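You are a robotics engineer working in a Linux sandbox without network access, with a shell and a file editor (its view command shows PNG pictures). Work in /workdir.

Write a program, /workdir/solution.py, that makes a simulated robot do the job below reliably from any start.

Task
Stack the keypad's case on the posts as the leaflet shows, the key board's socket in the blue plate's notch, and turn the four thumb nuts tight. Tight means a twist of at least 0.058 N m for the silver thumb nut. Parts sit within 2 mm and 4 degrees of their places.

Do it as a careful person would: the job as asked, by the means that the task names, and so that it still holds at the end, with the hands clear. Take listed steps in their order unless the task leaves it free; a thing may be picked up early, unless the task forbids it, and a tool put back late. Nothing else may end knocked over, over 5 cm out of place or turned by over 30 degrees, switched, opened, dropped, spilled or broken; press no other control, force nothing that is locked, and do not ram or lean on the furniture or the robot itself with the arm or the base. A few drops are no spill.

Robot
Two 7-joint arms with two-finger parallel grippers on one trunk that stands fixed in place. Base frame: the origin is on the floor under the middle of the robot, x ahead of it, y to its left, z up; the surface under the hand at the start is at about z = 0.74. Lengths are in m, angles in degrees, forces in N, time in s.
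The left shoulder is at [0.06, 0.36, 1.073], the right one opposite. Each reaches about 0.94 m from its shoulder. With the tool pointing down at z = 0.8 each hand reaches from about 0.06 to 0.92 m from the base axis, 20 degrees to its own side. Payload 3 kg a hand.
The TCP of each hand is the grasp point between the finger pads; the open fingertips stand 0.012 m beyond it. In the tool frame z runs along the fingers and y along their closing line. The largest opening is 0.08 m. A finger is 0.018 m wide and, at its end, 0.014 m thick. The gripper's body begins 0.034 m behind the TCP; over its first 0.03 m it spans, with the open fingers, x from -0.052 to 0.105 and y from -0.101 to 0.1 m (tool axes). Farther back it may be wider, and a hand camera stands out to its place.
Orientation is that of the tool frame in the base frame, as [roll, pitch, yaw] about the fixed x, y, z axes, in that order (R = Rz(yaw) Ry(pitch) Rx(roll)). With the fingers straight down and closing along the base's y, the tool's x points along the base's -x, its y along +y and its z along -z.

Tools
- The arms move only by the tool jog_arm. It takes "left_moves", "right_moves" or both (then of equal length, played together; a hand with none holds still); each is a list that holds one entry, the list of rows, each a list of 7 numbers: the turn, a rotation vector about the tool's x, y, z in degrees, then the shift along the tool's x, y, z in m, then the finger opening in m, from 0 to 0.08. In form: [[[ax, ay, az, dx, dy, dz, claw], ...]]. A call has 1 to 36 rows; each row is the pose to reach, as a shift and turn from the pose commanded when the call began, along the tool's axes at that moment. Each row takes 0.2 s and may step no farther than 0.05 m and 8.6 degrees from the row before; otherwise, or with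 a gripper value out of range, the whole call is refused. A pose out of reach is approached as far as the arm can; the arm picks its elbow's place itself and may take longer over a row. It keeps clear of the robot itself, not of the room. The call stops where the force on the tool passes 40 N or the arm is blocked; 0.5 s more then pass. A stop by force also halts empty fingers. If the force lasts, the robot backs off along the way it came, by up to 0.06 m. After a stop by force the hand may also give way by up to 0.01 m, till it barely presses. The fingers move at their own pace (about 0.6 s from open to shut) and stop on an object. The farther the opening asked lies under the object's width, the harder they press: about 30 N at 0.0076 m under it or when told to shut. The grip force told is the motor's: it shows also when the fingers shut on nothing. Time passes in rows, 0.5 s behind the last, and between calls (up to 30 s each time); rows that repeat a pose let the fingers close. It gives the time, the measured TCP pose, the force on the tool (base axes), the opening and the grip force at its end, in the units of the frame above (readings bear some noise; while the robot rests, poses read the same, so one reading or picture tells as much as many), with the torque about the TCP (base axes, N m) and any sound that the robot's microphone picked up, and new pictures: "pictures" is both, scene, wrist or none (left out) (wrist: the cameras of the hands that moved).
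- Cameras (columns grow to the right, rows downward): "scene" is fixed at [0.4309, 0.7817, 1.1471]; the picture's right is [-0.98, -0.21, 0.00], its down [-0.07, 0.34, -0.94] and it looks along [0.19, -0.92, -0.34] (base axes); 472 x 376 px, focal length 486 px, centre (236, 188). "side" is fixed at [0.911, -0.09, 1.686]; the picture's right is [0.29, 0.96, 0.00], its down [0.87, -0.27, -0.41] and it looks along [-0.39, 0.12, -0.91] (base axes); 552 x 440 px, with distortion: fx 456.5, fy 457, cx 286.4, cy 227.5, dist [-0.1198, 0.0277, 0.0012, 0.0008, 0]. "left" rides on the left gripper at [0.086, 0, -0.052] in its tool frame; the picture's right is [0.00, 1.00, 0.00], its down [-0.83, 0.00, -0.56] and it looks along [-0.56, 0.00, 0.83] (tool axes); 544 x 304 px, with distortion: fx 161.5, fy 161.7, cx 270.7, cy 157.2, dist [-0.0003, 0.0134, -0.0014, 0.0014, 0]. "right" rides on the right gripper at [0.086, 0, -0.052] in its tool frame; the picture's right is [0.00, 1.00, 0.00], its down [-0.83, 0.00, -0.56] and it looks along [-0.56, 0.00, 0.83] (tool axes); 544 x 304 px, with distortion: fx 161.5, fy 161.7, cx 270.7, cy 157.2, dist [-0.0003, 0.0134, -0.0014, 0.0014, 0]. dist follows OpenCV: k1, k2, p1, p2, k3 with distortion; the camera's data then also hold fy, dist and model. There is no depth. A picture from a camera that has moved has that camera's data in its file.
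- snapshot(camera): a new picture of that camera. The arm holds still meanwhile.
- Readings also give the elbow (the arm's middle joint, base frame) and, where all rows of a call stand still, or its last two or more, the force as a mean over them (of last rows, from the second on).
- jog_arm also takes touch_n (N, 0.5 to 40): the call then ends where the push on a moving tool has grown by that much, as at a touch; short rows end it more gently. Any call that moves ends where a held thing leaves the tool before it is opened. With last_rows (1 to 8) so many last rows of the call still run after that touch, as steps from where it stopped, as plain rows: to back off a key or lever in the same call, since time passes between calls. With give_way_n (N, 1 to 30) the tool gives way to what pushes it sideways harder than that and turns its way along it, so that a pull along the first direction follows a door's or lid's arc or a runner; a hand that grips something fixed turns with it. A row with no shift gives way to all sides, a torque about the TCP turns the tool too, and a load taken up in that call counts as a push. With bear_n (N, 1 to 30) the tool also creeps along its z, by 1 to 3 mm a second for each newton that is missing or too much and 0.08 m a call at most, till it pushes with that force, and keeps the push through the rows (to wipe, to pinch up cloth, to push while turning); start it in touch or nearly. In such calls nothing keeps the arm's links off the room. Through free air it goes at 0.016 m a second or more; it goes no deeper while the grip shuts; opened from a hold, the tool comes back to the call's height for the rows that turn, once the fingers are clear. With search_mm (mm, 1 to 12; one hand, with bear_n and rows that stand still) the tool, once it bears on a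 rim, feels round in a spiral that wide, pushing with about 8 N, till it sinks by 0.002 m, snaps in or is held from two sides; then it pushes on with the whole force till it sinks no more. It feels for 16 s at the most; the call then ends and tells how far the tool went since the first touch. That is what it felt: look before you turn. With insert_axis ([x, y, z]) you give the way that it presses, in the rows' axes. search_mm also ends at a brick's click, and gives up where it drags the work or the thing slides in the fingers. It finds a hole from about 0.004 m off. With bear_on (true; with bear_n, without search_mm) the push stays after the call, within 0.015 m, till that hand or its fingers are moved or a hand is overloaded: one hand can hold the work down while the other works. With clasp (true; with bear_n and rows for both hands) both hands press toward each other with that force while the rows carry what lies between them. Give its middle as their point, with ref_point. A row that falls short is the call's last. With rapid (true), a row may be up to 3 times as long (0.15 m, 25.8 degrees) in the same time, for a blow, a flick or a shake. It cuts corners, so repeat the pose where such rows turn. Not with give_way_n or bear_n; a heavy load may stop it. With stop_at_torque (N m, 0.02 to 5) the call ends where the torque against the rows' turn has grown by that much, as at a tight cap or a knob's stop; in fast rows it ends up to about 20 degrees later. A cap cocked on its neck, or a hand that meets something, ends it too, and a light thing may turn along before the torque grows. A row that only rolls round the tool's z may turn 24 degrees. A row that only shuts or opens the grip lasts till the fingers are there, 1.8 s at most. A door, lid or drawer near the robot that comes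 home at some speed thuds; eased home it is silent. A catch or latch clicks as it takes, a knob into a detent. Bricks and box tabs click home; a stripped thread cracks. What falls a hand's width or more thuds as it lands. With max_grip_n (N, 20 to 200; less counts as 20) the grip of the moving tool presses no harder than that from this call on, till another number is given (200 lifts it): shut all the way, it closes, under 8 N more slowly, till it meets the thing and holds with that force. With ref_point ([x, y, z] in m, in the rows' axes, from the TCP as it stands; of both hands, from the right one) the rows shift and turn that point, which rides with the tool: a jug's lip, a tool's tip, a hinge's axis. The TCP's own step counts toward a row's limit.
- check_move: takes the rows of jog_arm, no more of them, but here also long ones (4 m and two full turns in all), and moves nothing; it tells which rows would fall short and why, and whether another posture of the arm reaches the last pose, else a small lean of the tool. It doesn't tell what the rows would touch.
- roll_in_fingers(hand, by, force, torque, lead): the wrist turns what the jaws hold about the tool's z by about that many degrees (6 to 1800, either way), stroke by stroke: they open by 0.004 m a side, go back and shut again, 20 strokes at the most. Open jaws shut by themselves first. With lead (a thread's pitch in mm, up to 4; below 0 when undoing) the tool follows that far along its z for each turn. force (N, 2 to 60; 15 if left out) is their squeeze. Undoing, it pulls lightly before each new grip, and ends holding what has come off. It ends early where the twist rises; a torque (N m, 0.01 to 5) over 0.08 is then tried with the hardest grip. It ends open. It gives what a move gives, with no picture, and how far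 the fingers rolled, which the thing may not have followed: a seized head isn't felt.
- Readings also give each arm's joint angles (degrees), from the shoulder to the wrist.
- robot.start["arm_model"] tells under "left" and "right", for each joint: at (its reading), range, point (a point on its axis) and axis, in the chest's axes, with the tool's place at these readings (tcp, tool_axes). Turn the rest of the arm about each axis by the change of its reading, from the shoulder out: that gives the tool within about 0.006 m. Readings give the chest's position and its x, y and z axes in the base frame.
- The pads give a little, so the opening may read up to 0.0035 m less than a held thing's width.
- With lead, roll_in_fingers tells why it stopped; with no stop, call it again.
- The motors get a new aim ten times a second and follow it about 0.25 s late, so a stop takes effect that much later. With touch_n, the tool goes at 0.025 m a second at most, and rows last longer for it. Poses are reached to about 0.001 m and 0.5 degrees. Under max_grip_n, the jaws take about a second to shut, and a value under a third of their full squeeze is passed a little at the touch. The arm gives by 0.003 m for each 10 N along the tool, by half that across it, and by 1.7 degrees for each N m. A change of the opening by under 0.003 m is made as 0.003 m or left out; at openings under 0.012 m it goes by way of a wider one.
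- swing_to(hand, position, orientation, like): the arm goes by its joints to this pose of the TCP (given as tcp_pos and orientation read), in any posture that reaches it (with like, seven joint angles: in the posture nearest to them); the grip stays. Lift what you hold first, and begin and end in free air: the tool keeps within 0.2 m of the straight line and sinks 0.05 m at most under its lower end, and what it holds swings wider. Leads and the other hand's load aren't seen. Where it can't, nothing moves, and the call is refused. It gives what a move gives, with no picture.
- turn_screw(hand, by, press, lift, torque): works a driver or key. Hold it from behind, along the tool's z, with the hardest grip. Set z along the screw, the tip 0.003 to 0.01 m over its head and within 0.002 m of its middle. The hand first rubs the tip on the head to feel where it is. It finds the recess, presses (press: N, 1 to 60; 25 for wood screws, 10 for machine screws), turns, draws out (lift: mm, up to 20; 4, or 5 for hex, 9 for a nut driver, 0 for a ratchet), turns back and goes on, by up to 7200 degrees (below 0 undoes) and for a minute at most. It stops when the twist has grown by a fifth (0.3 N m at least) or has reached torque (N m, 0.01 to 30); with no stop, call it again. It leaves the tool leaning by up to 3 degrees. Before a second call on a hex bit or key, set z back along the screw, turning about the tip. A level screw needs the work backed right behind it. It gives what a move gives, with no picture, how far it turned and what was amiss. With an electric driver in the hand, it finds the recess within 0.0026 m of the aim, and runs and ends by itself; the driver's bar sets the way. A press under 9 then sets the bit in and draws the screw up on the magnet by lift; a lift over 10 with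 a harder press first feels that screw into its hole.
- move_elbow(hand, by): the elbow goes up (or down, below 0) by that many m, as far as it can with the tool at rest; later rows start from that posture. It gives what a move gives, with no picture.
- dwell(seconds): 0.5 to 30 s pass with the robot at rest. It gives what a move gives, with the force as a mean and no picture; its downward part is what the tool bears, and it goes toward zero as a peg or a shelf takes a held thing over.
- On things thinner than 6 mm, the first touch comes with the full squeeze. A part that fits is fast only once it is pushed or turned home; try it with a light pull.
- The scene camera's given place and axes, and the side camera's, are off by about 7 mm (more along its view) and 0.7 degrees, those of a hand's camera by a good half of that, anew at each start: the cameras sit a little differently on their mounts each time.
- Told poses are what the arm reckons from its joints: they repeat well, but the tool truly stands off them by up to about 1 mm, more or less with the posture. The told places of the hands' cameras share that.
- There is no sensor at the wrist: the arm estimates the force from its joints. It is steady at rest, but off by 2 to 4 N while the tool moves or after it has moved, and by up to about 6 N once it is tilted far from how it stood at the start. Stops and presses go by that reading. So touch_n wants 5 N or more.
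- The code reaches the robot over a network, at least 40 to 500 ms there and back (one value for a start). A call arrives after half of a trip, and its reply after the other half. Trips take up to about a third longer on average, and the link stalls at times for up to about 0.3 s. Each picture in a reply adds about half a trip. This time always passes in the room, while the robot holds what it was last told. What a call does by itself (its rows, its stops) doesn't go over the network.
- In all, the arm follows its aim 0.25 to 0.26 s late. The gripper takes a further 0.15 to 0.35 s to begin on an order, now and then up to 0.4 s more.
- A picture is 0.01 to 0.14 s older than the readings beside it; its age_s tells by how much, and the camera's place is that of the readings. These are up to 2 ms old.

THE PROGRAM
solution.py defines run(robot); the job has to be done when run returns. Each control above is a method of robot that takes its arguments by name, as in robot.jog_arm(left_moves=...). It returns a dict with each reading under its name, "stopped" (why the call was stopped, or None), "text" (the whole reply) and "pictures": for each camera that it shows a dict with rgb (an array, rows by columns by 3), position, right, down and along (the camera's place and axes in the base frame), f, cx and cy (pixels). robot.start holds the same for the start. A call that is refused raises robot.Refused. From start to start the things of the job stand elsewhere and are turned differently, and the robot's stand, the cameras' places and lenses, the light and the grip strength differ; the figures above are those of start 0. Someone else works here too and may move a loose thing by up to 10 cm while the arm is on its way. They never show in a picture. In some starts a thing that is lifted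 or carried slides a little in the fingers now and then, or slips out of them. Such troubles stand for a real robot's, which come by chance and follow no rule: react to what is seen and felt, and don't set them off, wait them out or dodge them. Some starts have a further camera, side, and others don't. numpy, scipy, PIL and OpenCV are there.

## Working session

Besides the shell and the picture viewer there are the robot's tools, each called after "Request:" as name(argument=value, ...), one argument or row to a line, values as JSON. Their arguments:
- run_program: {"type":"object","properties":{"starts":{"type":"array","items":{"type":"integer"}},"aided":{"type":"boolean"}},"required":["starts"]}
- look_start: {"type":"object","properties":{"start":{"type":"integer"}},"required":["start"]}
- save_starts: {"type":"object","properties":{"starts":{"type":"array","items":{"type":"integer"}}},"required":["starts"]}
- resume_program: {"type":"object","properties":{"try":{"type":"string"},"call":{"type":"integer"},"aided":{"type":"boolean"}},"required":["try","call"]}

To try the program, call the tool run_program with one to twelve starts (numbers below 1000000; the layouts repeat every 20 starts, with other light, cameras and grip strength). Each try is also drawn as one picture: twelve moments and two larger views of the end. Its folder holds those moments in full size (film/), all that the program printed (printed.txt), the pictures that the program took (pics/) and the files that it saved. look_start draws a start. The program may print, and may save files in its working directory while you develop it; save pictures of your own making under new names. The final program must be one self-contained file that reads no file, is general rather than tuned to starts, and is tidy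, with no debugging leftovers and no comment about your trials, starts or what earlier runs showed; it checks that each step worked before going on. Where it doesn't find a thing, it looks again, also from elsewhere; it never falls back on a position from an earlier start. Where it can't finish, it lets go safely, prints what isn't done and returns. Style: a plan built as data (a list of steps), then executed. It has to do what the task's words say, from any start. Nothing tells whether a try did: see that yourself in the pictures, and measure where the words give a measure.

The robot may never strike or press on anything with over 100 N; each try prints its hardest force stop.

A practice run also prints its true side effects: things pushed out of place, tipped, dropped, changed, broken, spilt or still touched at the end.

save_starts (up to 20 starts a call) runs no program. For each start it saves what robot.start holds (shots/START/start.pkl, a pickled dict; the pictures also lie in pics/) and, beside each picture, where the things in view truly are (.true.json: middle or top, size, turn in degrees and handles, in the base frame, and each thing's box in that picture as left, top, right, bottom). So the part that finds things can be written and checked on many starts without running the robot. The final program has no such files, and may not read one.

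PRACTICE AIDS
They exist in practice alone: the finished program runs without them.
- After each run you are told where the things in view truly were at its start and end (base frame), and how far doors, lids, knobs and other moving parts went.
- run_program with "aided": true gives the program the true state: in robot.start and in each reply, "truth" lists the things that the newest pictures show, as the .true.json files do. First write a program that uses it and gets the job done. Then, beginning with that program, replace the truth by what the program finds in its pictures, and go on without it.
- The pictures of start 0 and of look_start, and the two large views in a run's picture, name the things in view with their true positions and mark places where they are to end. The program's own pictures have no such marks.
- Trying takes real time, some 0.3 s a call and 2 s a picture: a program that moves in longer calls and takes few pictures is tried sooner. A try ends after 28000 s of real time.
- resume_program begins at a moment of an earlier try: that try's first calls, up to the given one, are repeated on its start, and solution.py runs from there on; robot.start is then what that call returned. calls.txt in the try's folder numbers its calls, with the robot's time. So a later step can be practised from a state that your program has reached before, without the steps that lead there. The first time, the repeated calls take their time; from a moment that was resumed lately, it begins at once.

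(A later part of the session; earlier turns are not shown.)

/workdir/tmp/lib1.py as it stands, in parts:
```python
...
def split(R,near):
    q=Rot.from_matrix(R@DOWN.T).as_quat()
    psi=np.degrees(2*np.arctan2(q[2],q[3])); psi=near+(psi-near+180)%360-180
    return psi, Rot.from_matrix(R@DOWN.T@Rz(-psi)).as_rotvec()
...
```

View /workdir/runs/053_start422/film.png

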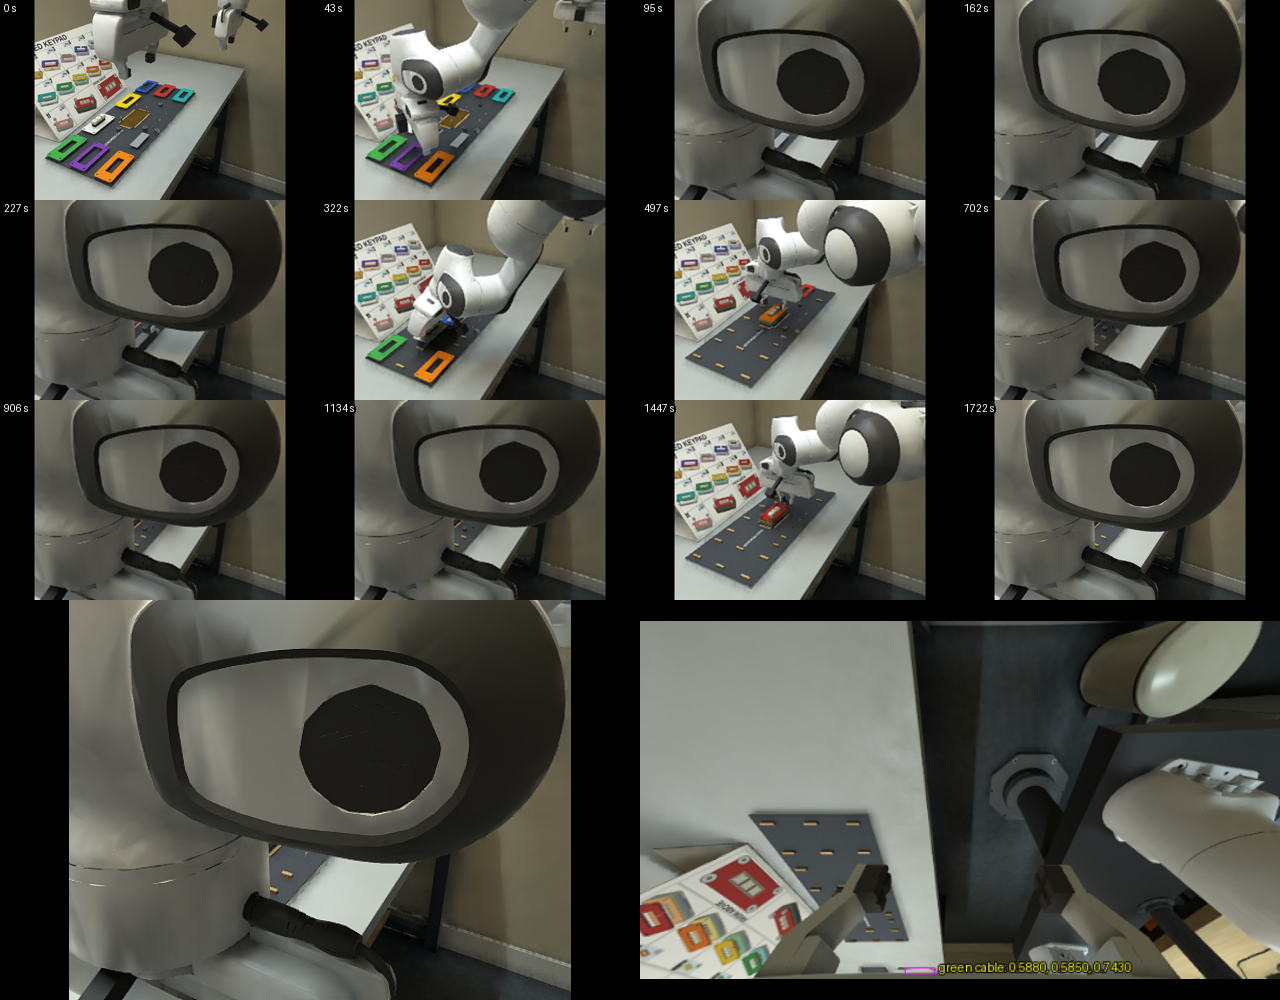

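```bash
cd /workdir && cmp solution.py tmp/final_v2.py && echo same && ls runs/053_start422 runs/053_start422/film && grep -n -i -A2 "roll_in" runs/053_start422/calls.txt | cut -c1-330 | tail -30
```

```text
same
runs/053_start422:
calls.txt
film
film.png
pics
printed.txt
solution.py

runs/053_start422/film:
00_0s.png
01_43s.png
02_95s.png
03_162s.png
04_227s.png
05_322s.png
06_497s.png
07_702s.png
08_906s.png
09_1134s.png
10_1447s.png
11_1722s.png
454-454 1076.0 s jog_arm
455:455 1100.3 s roll_in_fingers
456-456 1101.3 s jog_arm
457:457 1114.4 s roll_in_fingers
458-458 1115.4 s jog_arm
459-459 1116.8 s jog_arm
--
504:504 1242.0 s roll_in_fingers
505-505 1242.9 s jog_arm
506:506 1293.0 s roll_in_fingers
507-507 1294.0 s jog_arm
508:508 1355.2 s roll_in_fingers
509-509 1356.2 s jog_arm
510:510 1373.3 s roll_in_fingers
511-511 1374.3 s jog_arm
512:512 1388.6 s roll_in_fingers
513-513 1389.6 s jog_arm
514-514 1393.0 s jog_arm
--
560:560 1519.0 s roll_in_fingers
561-561 1520.0 s jog_arm
562:562 1570.4 s roll_in_fingers
563-563 1571.4 s jog_arm
564:564 1621.5 s roll_in_fingers
565-565 1622.5 s jog_arm
566:566 1647.4 s roll_in_fingers
567-567 1648.4 s jog_arm
568:568 1660.6 s roll_in_fingers
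569-569 1661.6 s jog_arm
570-570 1665.0 s jog_arm
```

```bash
cd /workdir && ls runs/053_start422/pics | tail -6 && cat > tmp/ends.py <<'E'
import glob, cv2, numpy as np, os
tiles=[]
for s in range(412,424):
    fs=sorted(glob.glob(f'runs/053_start{s}/pics/*.png'), key=lambda f:int(os.path.basename(f).split('_')[0]))
    im=cv2.imread(fs[-2])
    t=cv2.resize(im[70:250,162:382],None,fx=1.8,fy=1.8,interpolation=cv2.INTER_CUBIC)
    cv2.putText(t,str(s),(4,20),cv2.FONT_HERSHEY_SIMPLEX,0.7,(0,255,255),2)
    tiles.append(t)
cv2.imwrite('tmp/ends_053.png',np.vstack([np.hstack(tiles[i:i+4]) for i in (0,4,8)]))
E
python tmp/ends.py; for s in $(seq 412 423); do echo $s $(grep -c roll_in runs/053_start$s/calls.txt) "|" $(cat runs/053_start$s/printed.txt | cut -c1-120); done
```

```text
653_left.json
653_left.png
655_left.json
655_left.png
657_left.json
657_left.png
412 20 | Done: the case is stacked and its four nuts are tight.
413 20 | Trouble, trying to stack the foam pad: the foam pad has moved Done: the case is stacked and its four nuts are tight.
414 20 | Done: the case is stacked and its four nuts are tight.
415 20 | Done: the case is stacked and its four nuts are tight.
416 20 | Done: the case is stacked and its four nuts are tight.
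417 20 | Done: the case is stacked and its four nuts are tight.
418 20 | Done: the case is stacked and its four nuts are tight.
419 20 | Done: the case is stacked and its four nuts are tight.
420 20 | Done: the case is stacked and its four nuts are tight.
421 20 | Done: the case is stacked and its four nuts are tight.
422 20 | Trouble, trying to stack the red plate: the right hand did not arrive: stopped in row 4 (right hand): the held thing lef Done: the case is stacked and its four nuts are tight.
423 20 | Done: the case is stacked and its four nuts are tight.
```

View /workdir/tmp/ends_053.png

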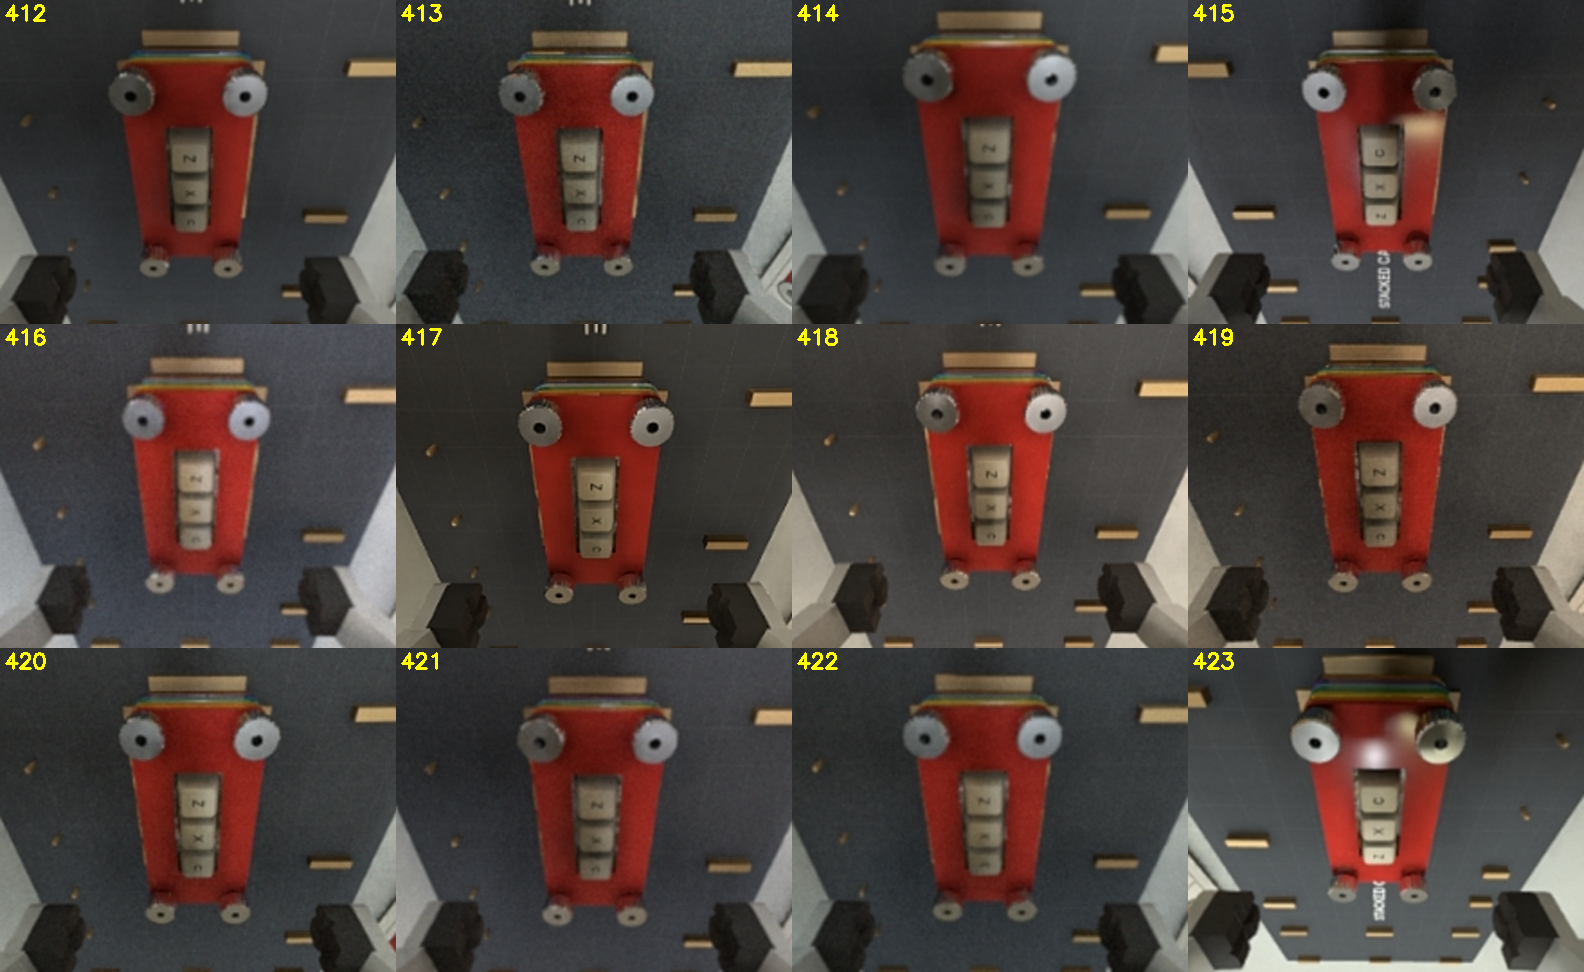

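Request:
run_program(
  starts=[424,425,426,427,428,429,430,431],
  aided=false,
)

```text
start 424: the program ran to its end; ended at 1766 s after 569 calls; force stops 1, the hardest at 40 N; side effects: none; picture: runs/054_start424/film.png
truly, at the start (base frame, m): purple case plate middle [0.718, 0.131, 0.758], turned -90.0 degrees; blue case plate middle [0.802, -0.331, 0.758], turned -90.0 degrees; white key board middle [0.802, -0.011, 0.768], turned -90.0 degrees; teal case plate middle [0.634, -0.331, 0.758], turned -90.0 degrees; green case plate middle [0.802, 0.131, 0.758], turned -90.0 degrees; yellow case plate middle [0.802, -0.189, 0.758], turned -90.0 degrees; orange case plate middle [0.634, 0.131, 0.758], turned -90.0 degrees; red case plate middle [0.718, -0.331, 0.758], turned -90.0 degrees; grey foam pad middle [0.634, 0.004, 0.758], turned -90.0 degrees; silver thumb nut middle [0.614, -0.107, 0.756], turned -38.0 degrees; silver thumb nut middle [0.703, -0.001, 0.756], turned 172.0 degrees; silver thumb nut middle [0.624, -0.18, 0.756], turned -112.0 degrees; silver thumb nut middle [0.711, -0.197, 0.756], turned 170.0 degrees; green plug middle [0.684, 0.485, 0.745], turned -90.0 degrees; brass bottom plate middle [0.718, -0.1, 0.767], turned -90.0 degrees; black kit board middle [0.718, -0.1, 0.749], turned -90.0 degrees
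truly, at the end (base frame, m): purple case plate middle [0.718, -0.1, 0.758], turned -90.0 degrees; blue case plate middle [0.718, -0.1, 0.76], turned -90.0 degrees; white key board middle [0.718, -0.1, 0.772], turned -90.0 degrees; teal case plate middle [0.718, -0.1, 0.765], turned -90.0 degrees; green case plate middle [0.718, -0.1, 0.768], turned -90.0 degrees; yellow case plate middle [0.718, -0.1, 0.771], turned -90.0 degrees; orange case plate middle [0.718, -0.1, 0.773], turned -90.0 degrees; red case plate middle [0.718, -0.1, 0.776], turned -90.0 degrees; grey foam pad middle [0.717, -0.099, 0.758], turned -90.0 degrees; silver thumb nut middle [0.738, -0.051, 0.785], turned -97.0 degrees; silver thumb nut middle [0.697, -0.149, 0.784], turned -22.0 degrees; silver thumb nut middle [0.698, -0.051, 0.784], turned 167.0 degrees; silver thumb nut middle [0.737, -0.149, 0.785], turned 179.0 degrees
Done: the case is stacked and its four nuts are tight.

start 425: the program ran to its end; ended at 1829 s after 610 calls; force stops 0; side effects: none; picture: runs/054_start425/film.png
truly, at the start (base frame, m): purple case plate middle [0.718, 0.181, 0.758], turned -90.0 degrees; blue case plate middle [0.802, -0.281, 0.758], turned -90.0 degrees; white key board middle [0.767, 0.082, 0.766], turned 179.0 degrees; teal case plate middle [0.634, -0.281, 0.758], turned -90.0 degrees; green case plate middle [0.802, 0.181, 0.758], turned -90.0 degrees; yellow case plate middle [0.802, -0.139, 0.758], turned -90.0 degrees; orange case plate middle [0.634, 0.181, 0.758], turned -90.0 degrees; red case plate middle [0.718, -0.281, 0.758], turned -90.0 degrees; grey foam pad middle [0.634, 0.054, 0.758], turned -90.0 degrees; silver thumb nut middle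 [0.682, 0.071, 0.756], turned -116.0 degrees; silver thumb nut middle [0.681, 0.03, 0.756], turned 32.0 degrees; silver thumb nut middle [0.58, -0.001, 0.746], turned 102.0 degrees; silver thumb nut middle [0.593, -0.051, 0.746], turned -114.0 degrees; brass bottom plate middle [0.718, -0.05, 0.767], turned -90.0 degrees; black kit board middle [0.718, -0.05, 0.749], turned -90.0 degrees; green plug middle [0.684, 0.535, 0.745], turned -90.0 degrees
truly, at the end (base frame, m): purple case plate middle [0.718, -0.05, 0.758], turned -90.0 degrees; blue case plate middle [0.717, -0.049, 0.76], turned -90.0 degrees; white key board middle [0.718, -0.049, 0.772], turned -90.0 degrees; teal case plate middle [0.718, -0.049, 0.765], turned -90.0 degrees; green case plate middle [0.718, -0.049, 0.768], turned -90.0 degrees; yellow case plate middle [0.718, -0.049, 0.771], turned -90.0 degrees; orange case plate middle [0.718, -0.049, 0.774], turned -90.0 degrees; red case plate middle [0.718, -0.049, 0.776], turned -90.0 degrees; grey foam pad middle [0.718, -0.049, 0.758], turned -90.0 degrees; silver thumb nut middle [0.738, 0.0, 0.785], turned -136.0 degrees; silver thumb nut middle [0.698, 0.0, 0.784], turned -147.0 degrees; silver thumb nut middle [0.697, -0.098, 0.784], turned -119.0 degrees; silver thumb nut middle [0.737, -0.098, 0.785], turned -77.0 degrees; green cable middle [0.588, 0.585, 0.743]
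Done: the case is stacked and its four nuts are tight.

start 426: the program ran to its end; ended at 1817 s after 547 calls; force stops 0; side effects: none; picture: runs/054_start426/film.png
truly, at the start (base frame, m): purple case plate middle [0.568, 0.231, 0.758], turned -90.0 degrees; blue case plate middle [0.652, -0.231, 0.758], turned -90.0 degrees; white key board middle [0.652, 0.089, 0.768], turned -90.0 degrees; teal case plate middle [0.484, -0.231, 0.758], turned -90.0 degrees; green case plate middle [0.652, 0.231, 0.758], turned -90.0 degrees; yellow case plate middle [0.652, -0.089, 0.758], turned -90.0 degrees; orange case plate middle [0.484, 0.231, 0.758], turned -90.0 degrees; red case plate middle [0.568, -0.231, 0.758], turned -90.0 degrees; grey foam pad middle [0.484, 0.104, 0.758], turned -90.0 degrees; silver thumb nut middle [0.512, -0.046, 0.756], turned 77.0 degrees; silver thumb nut middle [0.545, 0.089, 0.756], turned 13.0 degrees; silver thumb nut middle [0.546, -0.133, 0.756], turned -85.0 degrees; silver thumb nut middle [0.553, -0.098, 0.756], turned 18.0 degrees; brass bottom plate middle [0.568, 0.0, 0.767], turned -90.0 degrees; black kit board middle [0.568, 0.0, 0.749], turned -90.0 degrees; leaflet middle [0.823, -0.057, 0.873], turned -96.0 degrees
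truly, at the end (base frame, m): purple case plate middle [0.568, -0.001, 0.758], turned -90.0 degrees; blue case plate middle [0.568, -0.001, 0.76], turned -90.0 degrees; white key board middle [0.569, -0.001, 0.772], turned -90.0 degrees; teal case plate middle [0.569, 0.0, 0.765], turned -90.0 degrees; green case plate middle [0.569, 0.0, 0.768], turned -90.0 degrees; yellow case plate middle [0.568, -0.001, 0.771], turned -90.0 degrees; orange case plate middle [0.569, 0.0, 0.773], turned -90.0 degrees; red case plate middle [0.568, 0.0, 0.776], turned -90.0 degrees; grey foam pad middle [0.569, -0.001, 0.758], turned -89.0 degrees; silver thumb nut middle [0.549, -0.049, 0.784], turned 93.0 degrees; silver thumb nut middle [0.548, 0.049, 0.784], turned -87.0 degrees; silver thumb nut middle [0.589, -0.049, 0.785], turned -65.0 degrees; silver thumb nut middle [0.588, 0.049, 0.785], turned 12.0 degrees; green plug middle [0.534, 0.585, 0.745], turned -90.0 degrees; green cable middle [0.438, 0.635, 0.743]; second keyboard half middle [0.648, 0.637, 0.761], turned -90.0 degrees
Done: the case is stacked and its four nuts are tight.

start 427: the program ran to its end; ended at 1742 s after 567 calls; force stops 0; side effects: none; picture: runs/054_start427/film.png
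truly, at the start (base frame, m): purple case plate middle [0.618, 0.231, 0.758], turned -90.0 degrees; blue case plate middle [0.702, -0.231, 0.758], turned -90.0 degrees; white key board middle [0.702, 0.089, 0.768], turned -90.0 degrees; teal case plate middle [0.534, -0.231, 0.758], turned -90.0 degrees; green case plate middle [0.702, 0.231, 0.758], turned -90.0 degrees; yellow case plate middle [0.702, -0.089, 0.758], turned -90.0 degrees; orange case plate middle [0.534, 0.231, 0.758], turned -90.0 degrees; red case plate middle [0.618, -0.231, 0.758], turned -90.0 degrees; grey foam pad middle [0.534, 0.104, 0.758], turned -90.0 degrees; silver thumb nut middle [0.588, 0.096, 0.756], turned -9.0 degrees; silver thumb nut middle [0.534, -0.028, 0.756], turned -90.0 degrees; silver thumb nut middle [0.642, 0.099, 0.756], turned 87.0 degrees; silver thumb nut middle [0.619, -0.101, 0.756], turned -70.0 degrees; brass bottom plate middle [0.618, 0.0, 0.767], turned -90.0 degrees; black kit board middle [0.618, 0.0, 0.749], turned -90.0 degrees; leaflet middle [0.868, 0.003, 0.873], turned -94.0 degrees
truly, at the end (base frame, m): purple case plate middle [0.618, 0.0, 0.758], turned -90.0 degrees; blue case plate middle [0.618, 0.001, 0.76], turned -90.0 degrees; white key board middle [0.618, 0.001, 0.772], turned -90.0 degrees; teal case plate middle [0.618, 0.001, 0.765], turned -90.0 degrees; green case plate middle [0.618, 0.001, 0.768], turned -90.0 degrees; yellow case plate middle [0.618, 0.001, 0.771], turned -90.0 degrees; orange case plate middle [0.618, 0.001, 0.774], turned -90.0 degrees; red case plate middle [0.618, 0.001, 0.777], turned -90.0 degrees; grey foam pad middle [0.619, 0.0, 0.758], turned -90.0 degrees; silver thumb nut middle [0.638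, -0.048, 0.785], turned 18.0 degrees; silver thumb nut middle [0.598, -0.048, 0.784], turned 115.0 degrees; silver thumb nut middle [0.638, 0.05, 0.785], turned 134.0 degrees; silver thumb nut middle [0.598, 0.05, 0.785], turned -57.0 degrees; green cable middle [0.488, 0.635, 0.743]; second keyboard half middle [0.698, 0.637, 0.761], turned -90.0 degrees
Done: the case is stacked and its four nuts are tight.

start 428: the program ran to its end; ended at 1859 s after 608 calls; force stops 0; side effects: none; picture: runs/054_start428/film.png
truly, at the start (base frame, m): purple case plate middle [0.668, 0.231, 0.758], turned -90.0 degrees; blue case plate middle [0.752, -0.231, 0.758], turned -90.0 degrees; white key board middle [0.706, 0.117, 0.765], turned 6.0 degrees; teal case plate middle [0.584, -0.231, 0.758], turned -90.0 degrees; green case plate middle [0.752, 0.231, 0.758], turned -90.0 degrees; yellow case plate middle [0.752, -0.089, 0.758], turned -90.0 degrees; orange case plate middle [0.584, 0.231, 0.758], turned -90.0 degrees; red case plate middle [0.668, -0.231, 0.758], turned -90.0 degrees; grey foam pad middle [0.584, 0.104, 0.758], turned -90.0 degrees; silver thumb nut middle [0.584, 0.007, 0.756], turned 139.0 degrees; silver thumb nut middle [0.584, -0.028, 0.756], turned -90.0 degrees; silver thumb nut middle [0.63, -0.121, 0.756], turned -13.0 degrees; silver thumb nut middle [0.672, -0.116, 0.756], turned 11.0 degrees; brass bottom plate middle [0.668, 0.0, 0.767], turned -90.0 degrees; black kit board middle [0.668, 0.0, 0.749], turned -90.0 degrees; leaflet middle [0.937, 0.054, 0.873], turned -86.0 degrees
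truly, at the end (base frame, m): purple case plate middle [0.668, 0.0, 0.758], turned -90.0 degrees; blue case plate middle [0.668, 0.0, 0.76], turned -90.0 degrees; white key board middle [0.668, 0.0, 0.772], turned -90.0 degrees; teal case plate middle [0.668, -0.001, 0.765], turned -90.0 degrees; green case plate middle [0.668, -0.001, 0.768], turned -90.0 degrees; yellow case plate middle [0.668, -0.001, 0.77], turned -90.0 degrees; orange case plate middle [0.668, -0.001, 0.773], turned -90.0 degrees; red case plate middle [0.668, 0.0, 0.776], turned -90.0 degrees; grey foam pad middle [0.668, 0.001, 0.758], turned -90.0 degrees; silver thumb nut middle [0.648, 0.048, 0.784], turned -40.0 degrees; silver thumb nut middle [0.648, -0.05, 0.784], turned 92.0 degrees; silver thumb nut middle [0.688, 0.048, 0.785], turned -29.0 degrees; silver thumb nut middle [0.688, -0.05, 0.785], turned -10.0 degrees; blue plug middle [0.631, 0.732, 0.744], turned -90.0 degrees; second keyboard half middle [0.748, 0.637, 0.761], turned -90.0 degrees
Trouble, trying to stack the yellow plate: the right hand did not arrive: stopped in row 3 (right hand): the held thing left the tool; the commanded pose is now the measured one
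Trouble, trying to put on nut 3 and turn it tight: the thumb nut does not come tight: the grip shut on nothing
Done: the case is stacked and its four nuts are tight.

start 429: the program ran to its end; ended at 1818 s after 608 calls; force stops 0; side effects: none; picture: runs/054_start429/film.png
truly, at the start (base frame, m): purple case plate middle [0.568, 0.231, 0.758], turned -90.0 degrees; blue case plate middle [0.652, -0.231, 0.758], turned -90.0 degrees; white key board middle [0.652, 0.089, 0.768], turned -90.0 degrees; teal case plate middle [0.484, -0.231, 0.758], turned -90.0 degrees; green case plate middle [0.652, 0.231, 0.758], turned -90.0 degrees; yellow case plate middle [0.652, -0.089, 0.758], turned -90.0 degrees; orange case plate middle [0.484, 0.231, 0.758], turned -90.0 degrees; red case plate middle [0.568, -0.231, 0.758], turned -90.0 degrees; grey foam pad middle [0.484, 0.104, 0.758], turned -90.0 degrees; silver thumb nut middle [0.524, 0.095, 0.756], turned 62.0 degrees; silver thumb nut middle [0.535, 0.153, 0.756], turned 1.0 degrees; silver thumb nut middle [0.424, 0.012, 0.746], turned 136.0 degrees; silver thumb nut middle [0.458, -0.102, 0.756], turned 89.0 degrees; brass bottom plate middle [0.568, 0.0, 0.767], turned -90.0 degrees; black kit board middle [0.568, 0.0, 0.749], turned -90.0 degrees; leaflet middle [0.823, 0.075, 0.873], turned -84.0 degrees
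truly, at the end (base frame, m): purple case plate middle [0.568, -0.001, 0.758], turned -90.0 degrees; blue case plate middle [0.568, -0.001, 0.76], turned -90.0 degrees; white key board middle [0.568, -0.001, 0.772], turned -90.0 degrees; teal case plate middle [0.568, 0.0, 0.765], turned -90.0 degrees; green case plate middle [0.568, -0.001, 0.768], turned -90.0 degrees; yellow case plate middle [0.568, 0.0, 0.77], turned -90.0 degrees; orange case plate middle [0.568, -0.001, 0.773], turned -90.0 degrees; red case plate middle [0.568, 0.0, 0.776], turned -90.0 degrees; grey foam pad middle [0.569, 0.0, 0.758], turned -91.0 degrees; silver thumb nut middle [0.548, 0.049, 0.784], turned 172.0 degrees; silver thumb nut middle [0.588, 0.048, 0.785], turned -153.0 degrees; silver thumb nut middle [0.548, -0.049, 0.784], turned 147.0 degrees; silver thumb nut middle [0.588, -0.05, 0.785], turned 101.0 degrees; green plug middle [0.534, 0.585, 0.745], turned -90.0 degrees; green cable middle [0.438, 0.635, 0.743]; second keyboard half middle [0.648, 0.637, 0.761], turned -90.0 degrees
Done: the case is stacked and its four nuts are tight.

start 430: the program ran to its end; ended at 2160 s after 697 calls; force stops 0; side effects: none; picture: runs/054_start430/film.png
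truly, at the start (base frame, m): purple case plate middle [0.718, 0.231, 0.758], turned -90.0 degrees; blue case plate middle [0.802, -0.231, 0.758], turned -90.0 degrees; white key board middle [0.843, 0.106, 0.759], turned 96.0 degrees; teal case plate middle [0.634, -0.231, 0.758], turned -90.0 degrees; green case plate middle [0.802, 0.231, 0.758], turned -90.0 degrees; yellow case plate middle [0.802, -0.089, 0.758], turned -90.0 degrees; orange case plate middle [0.634, 0.231, 0.758], turned -90.0 degrees; red case plate middle [0.718, -0.231, 0.758], turned -90.0 degrees; grey foam pad middle [0.634, 0.104, 0.758], turned -90.0 degrees; silver thumb nut middle [0.699, 0.095, 0.756], turned 120.0 degrees; silver thumb nut middle [0.634, -0.028, 0.756], turned -90.0 degrees; silver thumb nut middle [0.577, -0.015, 0.746], turned 122.0 degrees; silver thumb nut middle [0.82, 0.01, 0.756], turned -139.0 degrees; brass bottom plate middle [0.718, 0.0, 0.767], turned -90.0 degrees; black kit board middle [0.718, 0.0, 0.749], turned -90.0 degrees; green plug middle [0.684, 0.585, 0.745], turned -90.0 degrees
truly, at the end (base frame, m): purple case plate middle [0.717, -0.001, 0.758], turned -90.0 degrees; blue case plate middle [0.717, 0.0, 0.76], turned -90.0 degrees; white key board middle [0.718, 0.0, 0.772], turned -90.0 degrees; teal case plate middle [0.718, -0.001, 0.765], turned -90.0 degrees; green case plate middle [0.717, 0.0, 0.768], turned -90.0 degrees; yellow case plate middle [0.718, 0.0, 0.771], turned -90.0 degrees; orange case plate middle [0.717, 0.0, 0.774], turned -90.0 degrees; red case plate middle [0.717, 0.0, 0.777], turned -90.0 degrees; grey foam pad middle [0.717, -0.001, 0.758], turned -91.0 degrees; silver thumb nut middle [0.697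, 0.049, 0.784], turned 36.0 degrees; silver thumb nut middle [0.737, 0.049, 0.785], turned 146.0 degrees; silver thumb nut middle [0.737, -0.049, 0.785], turned -134.0 degrees; silver thumb nut middle [0.697, -0.049, 0.784], turned 82.0 degrees; green cable middle [0.588, 0.635, 0.743]
Done: the case is stacked and its four nuts are tight.

start 431: the program ran to its end; ended at 1797 s after 588 calls; force stops 0; side effects: none; picture: runs/054_start431/film.png
truly, at the start (base frame, m): purple case plate middle [0.718, 0.281, 0.758], turned -90.0 degrees; blue case plate middle [0.802, -0.181, 0.758], turned -90.0 degrees; white key board middle [0.802, 0.139, 0.768], turned -90.0 degrees; teal case plate middle [0.634, -0.181, 0.758], turned -90.0 degrees; green case plate middle [0.802, 0.281, 0.758], turned -90.0 degrees; yellow case plate middle [0.802, -0.039, 0.758], turned -90.0 degrees; orange case plate middle [0.634, 0.281, 0.758], turned -90.0 degrees; red case plate middle [0.718, -0.181, 0.758], turned -90.0 degrees; grey foam pad middle [0.634, 0.154, 0.758], turned -90.0 degrees; silver thumb nut middle [0.675, 0.137, 0.756], turned -47.0 degrees; silver thumb nut middle [0.634, 0.022, 0.756], turned -90.0 degrees; silver thumb nut middle [0.611, 0.096, 0.756], turned -179.0 degrees; silver thumb nut middle [0.664, -0.07, 0.756], turned 24.0 degrees; brass bottom plate middle [0.718, 0.05, 0.767], turned -90.0 degrees; black kit board middle [0.718, 0.05, 0.749], turned -90.0 degrees
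truly, at the end (base frame, m): purple case plate middle [0.718, 0.049, 0.758], turned -90.0 degrees; blue case plate middle [0.718, 0.049, 0.76], turned -90.0 degrees; white key board middle [0.719, 0.049, 0.772], turned -90.0 degrees; teal case plate middle [0.718, 0.05, 0.765], turned -90.0 degrees; green case plate middle [0.718, 0.049, 0.768], turned -90.0 degrees; yellow case plate middle [0.718, 0.05, 0.771], turned -90.0 degrees; orange case plate middle [0.718, 0.05, 0.773], turned -90.0 degrees; red case plate middle [0.719, 0.05, 0.776], turned -90.0 degrees; grey foam pad middle [0.719, 0.049, 0.758], turned -90.0 degrees; silver thumb nut middle [0.699, 0.099, 0.784], turned 155.0 degrees; silver thumb nut middle [0.698, 0.001, 0.784], turned -39.0 degrees; silver thumb nut middle [0.738, 0.001, 0.785], turned 12.0 degrees; silver thumb nut middle [0.739, 0.099, 0.785], turned -22.0 degrees; green cable middle [0.588, 0.685, 0.743]; green plug middle [0.684, 0.635, 0.745], turned -90.0 degrees
Done: the case is stacked and its four nuts are tight.
```

```bash
cd /workdir && cmp solution.py tmp/final_v2.py && cmp solution.py runs/054_start431/solution.py && echo "solution.py is the version that ran" && cat > tmp/ends2.py <<'E'
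import glob, cv2, numpy as np, os
tiles=[]
for s in range(424,432):
    fs=sorted(glob.glob(f'runs/054_start{s}/pics/*.png'), key=lambda f:int(os.path.basename(f).split('_')[0]))
    im=cv2.imread(fs[-2])
    t=cv2.resize(im[70:250,162:382],None,fx=1.8,fy=1.8,interpolation=cv2.INTER_CUBIC)
    cv2.putText(t,str(s),(4,20),cv2.FONT_HERSHEY_SIMPLEX,0.7,(0,255,255),2)
    tiles.append(t)
cv2.imwrite('tmp/ends_054.png',np.vstack([np.hstack(tiles[i:i+4]) for i in (0,4)]))
E
python tmp/ends2.py; for s in $(seq 424 431); do echo $s $(grep -c roll_in runs/054_start$s/calls.txt) "|" $(cat runs/054_start$s/printed.txt | cut -c1-150); done; echo; grep -v -E "^[0-9]+ [0-9.]+ s [a-z_]+$" runs/054_start424/calls.txt | head
```

```text
solution.py is the version that ran
424 20 | Done: the case is stacked and its four nuts are tight.
425 20 | Done: the case is stacked and its four nuts are tight.
426 20 | Done: the case is stacked and its four nuts are tight.
427 20 | Done: the case is stacked and its four nuts are tight.
428 20 | Trouble, trying to stack the yellow plate: the right hand did not arrive: stopped in row 3 (right hand): the held thing left the tool; the commanded p Trouble, trying to put on nut 3 and turn it tight: the thumb nut does not come tight: the grip shut on nothing Done: the case is stacked and its four nuts are tight.
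429 20 | Done: the case is stacked and its four nuts are tight.
430 20 | Done: the case is stacked and its four nuts are tight.
431 20 | Done: the case is stacked and its four nuts are tight.
```

View /workdir/tmp/ends_054.png

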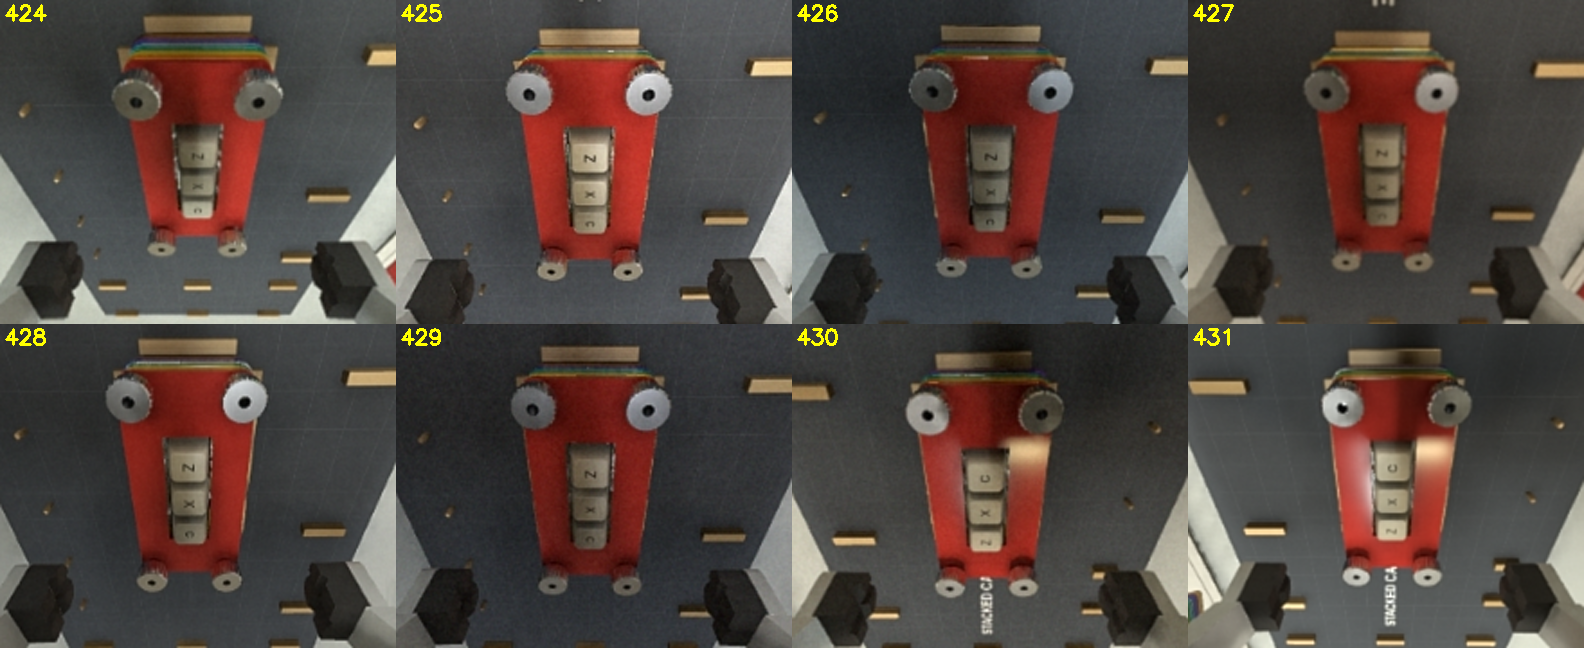

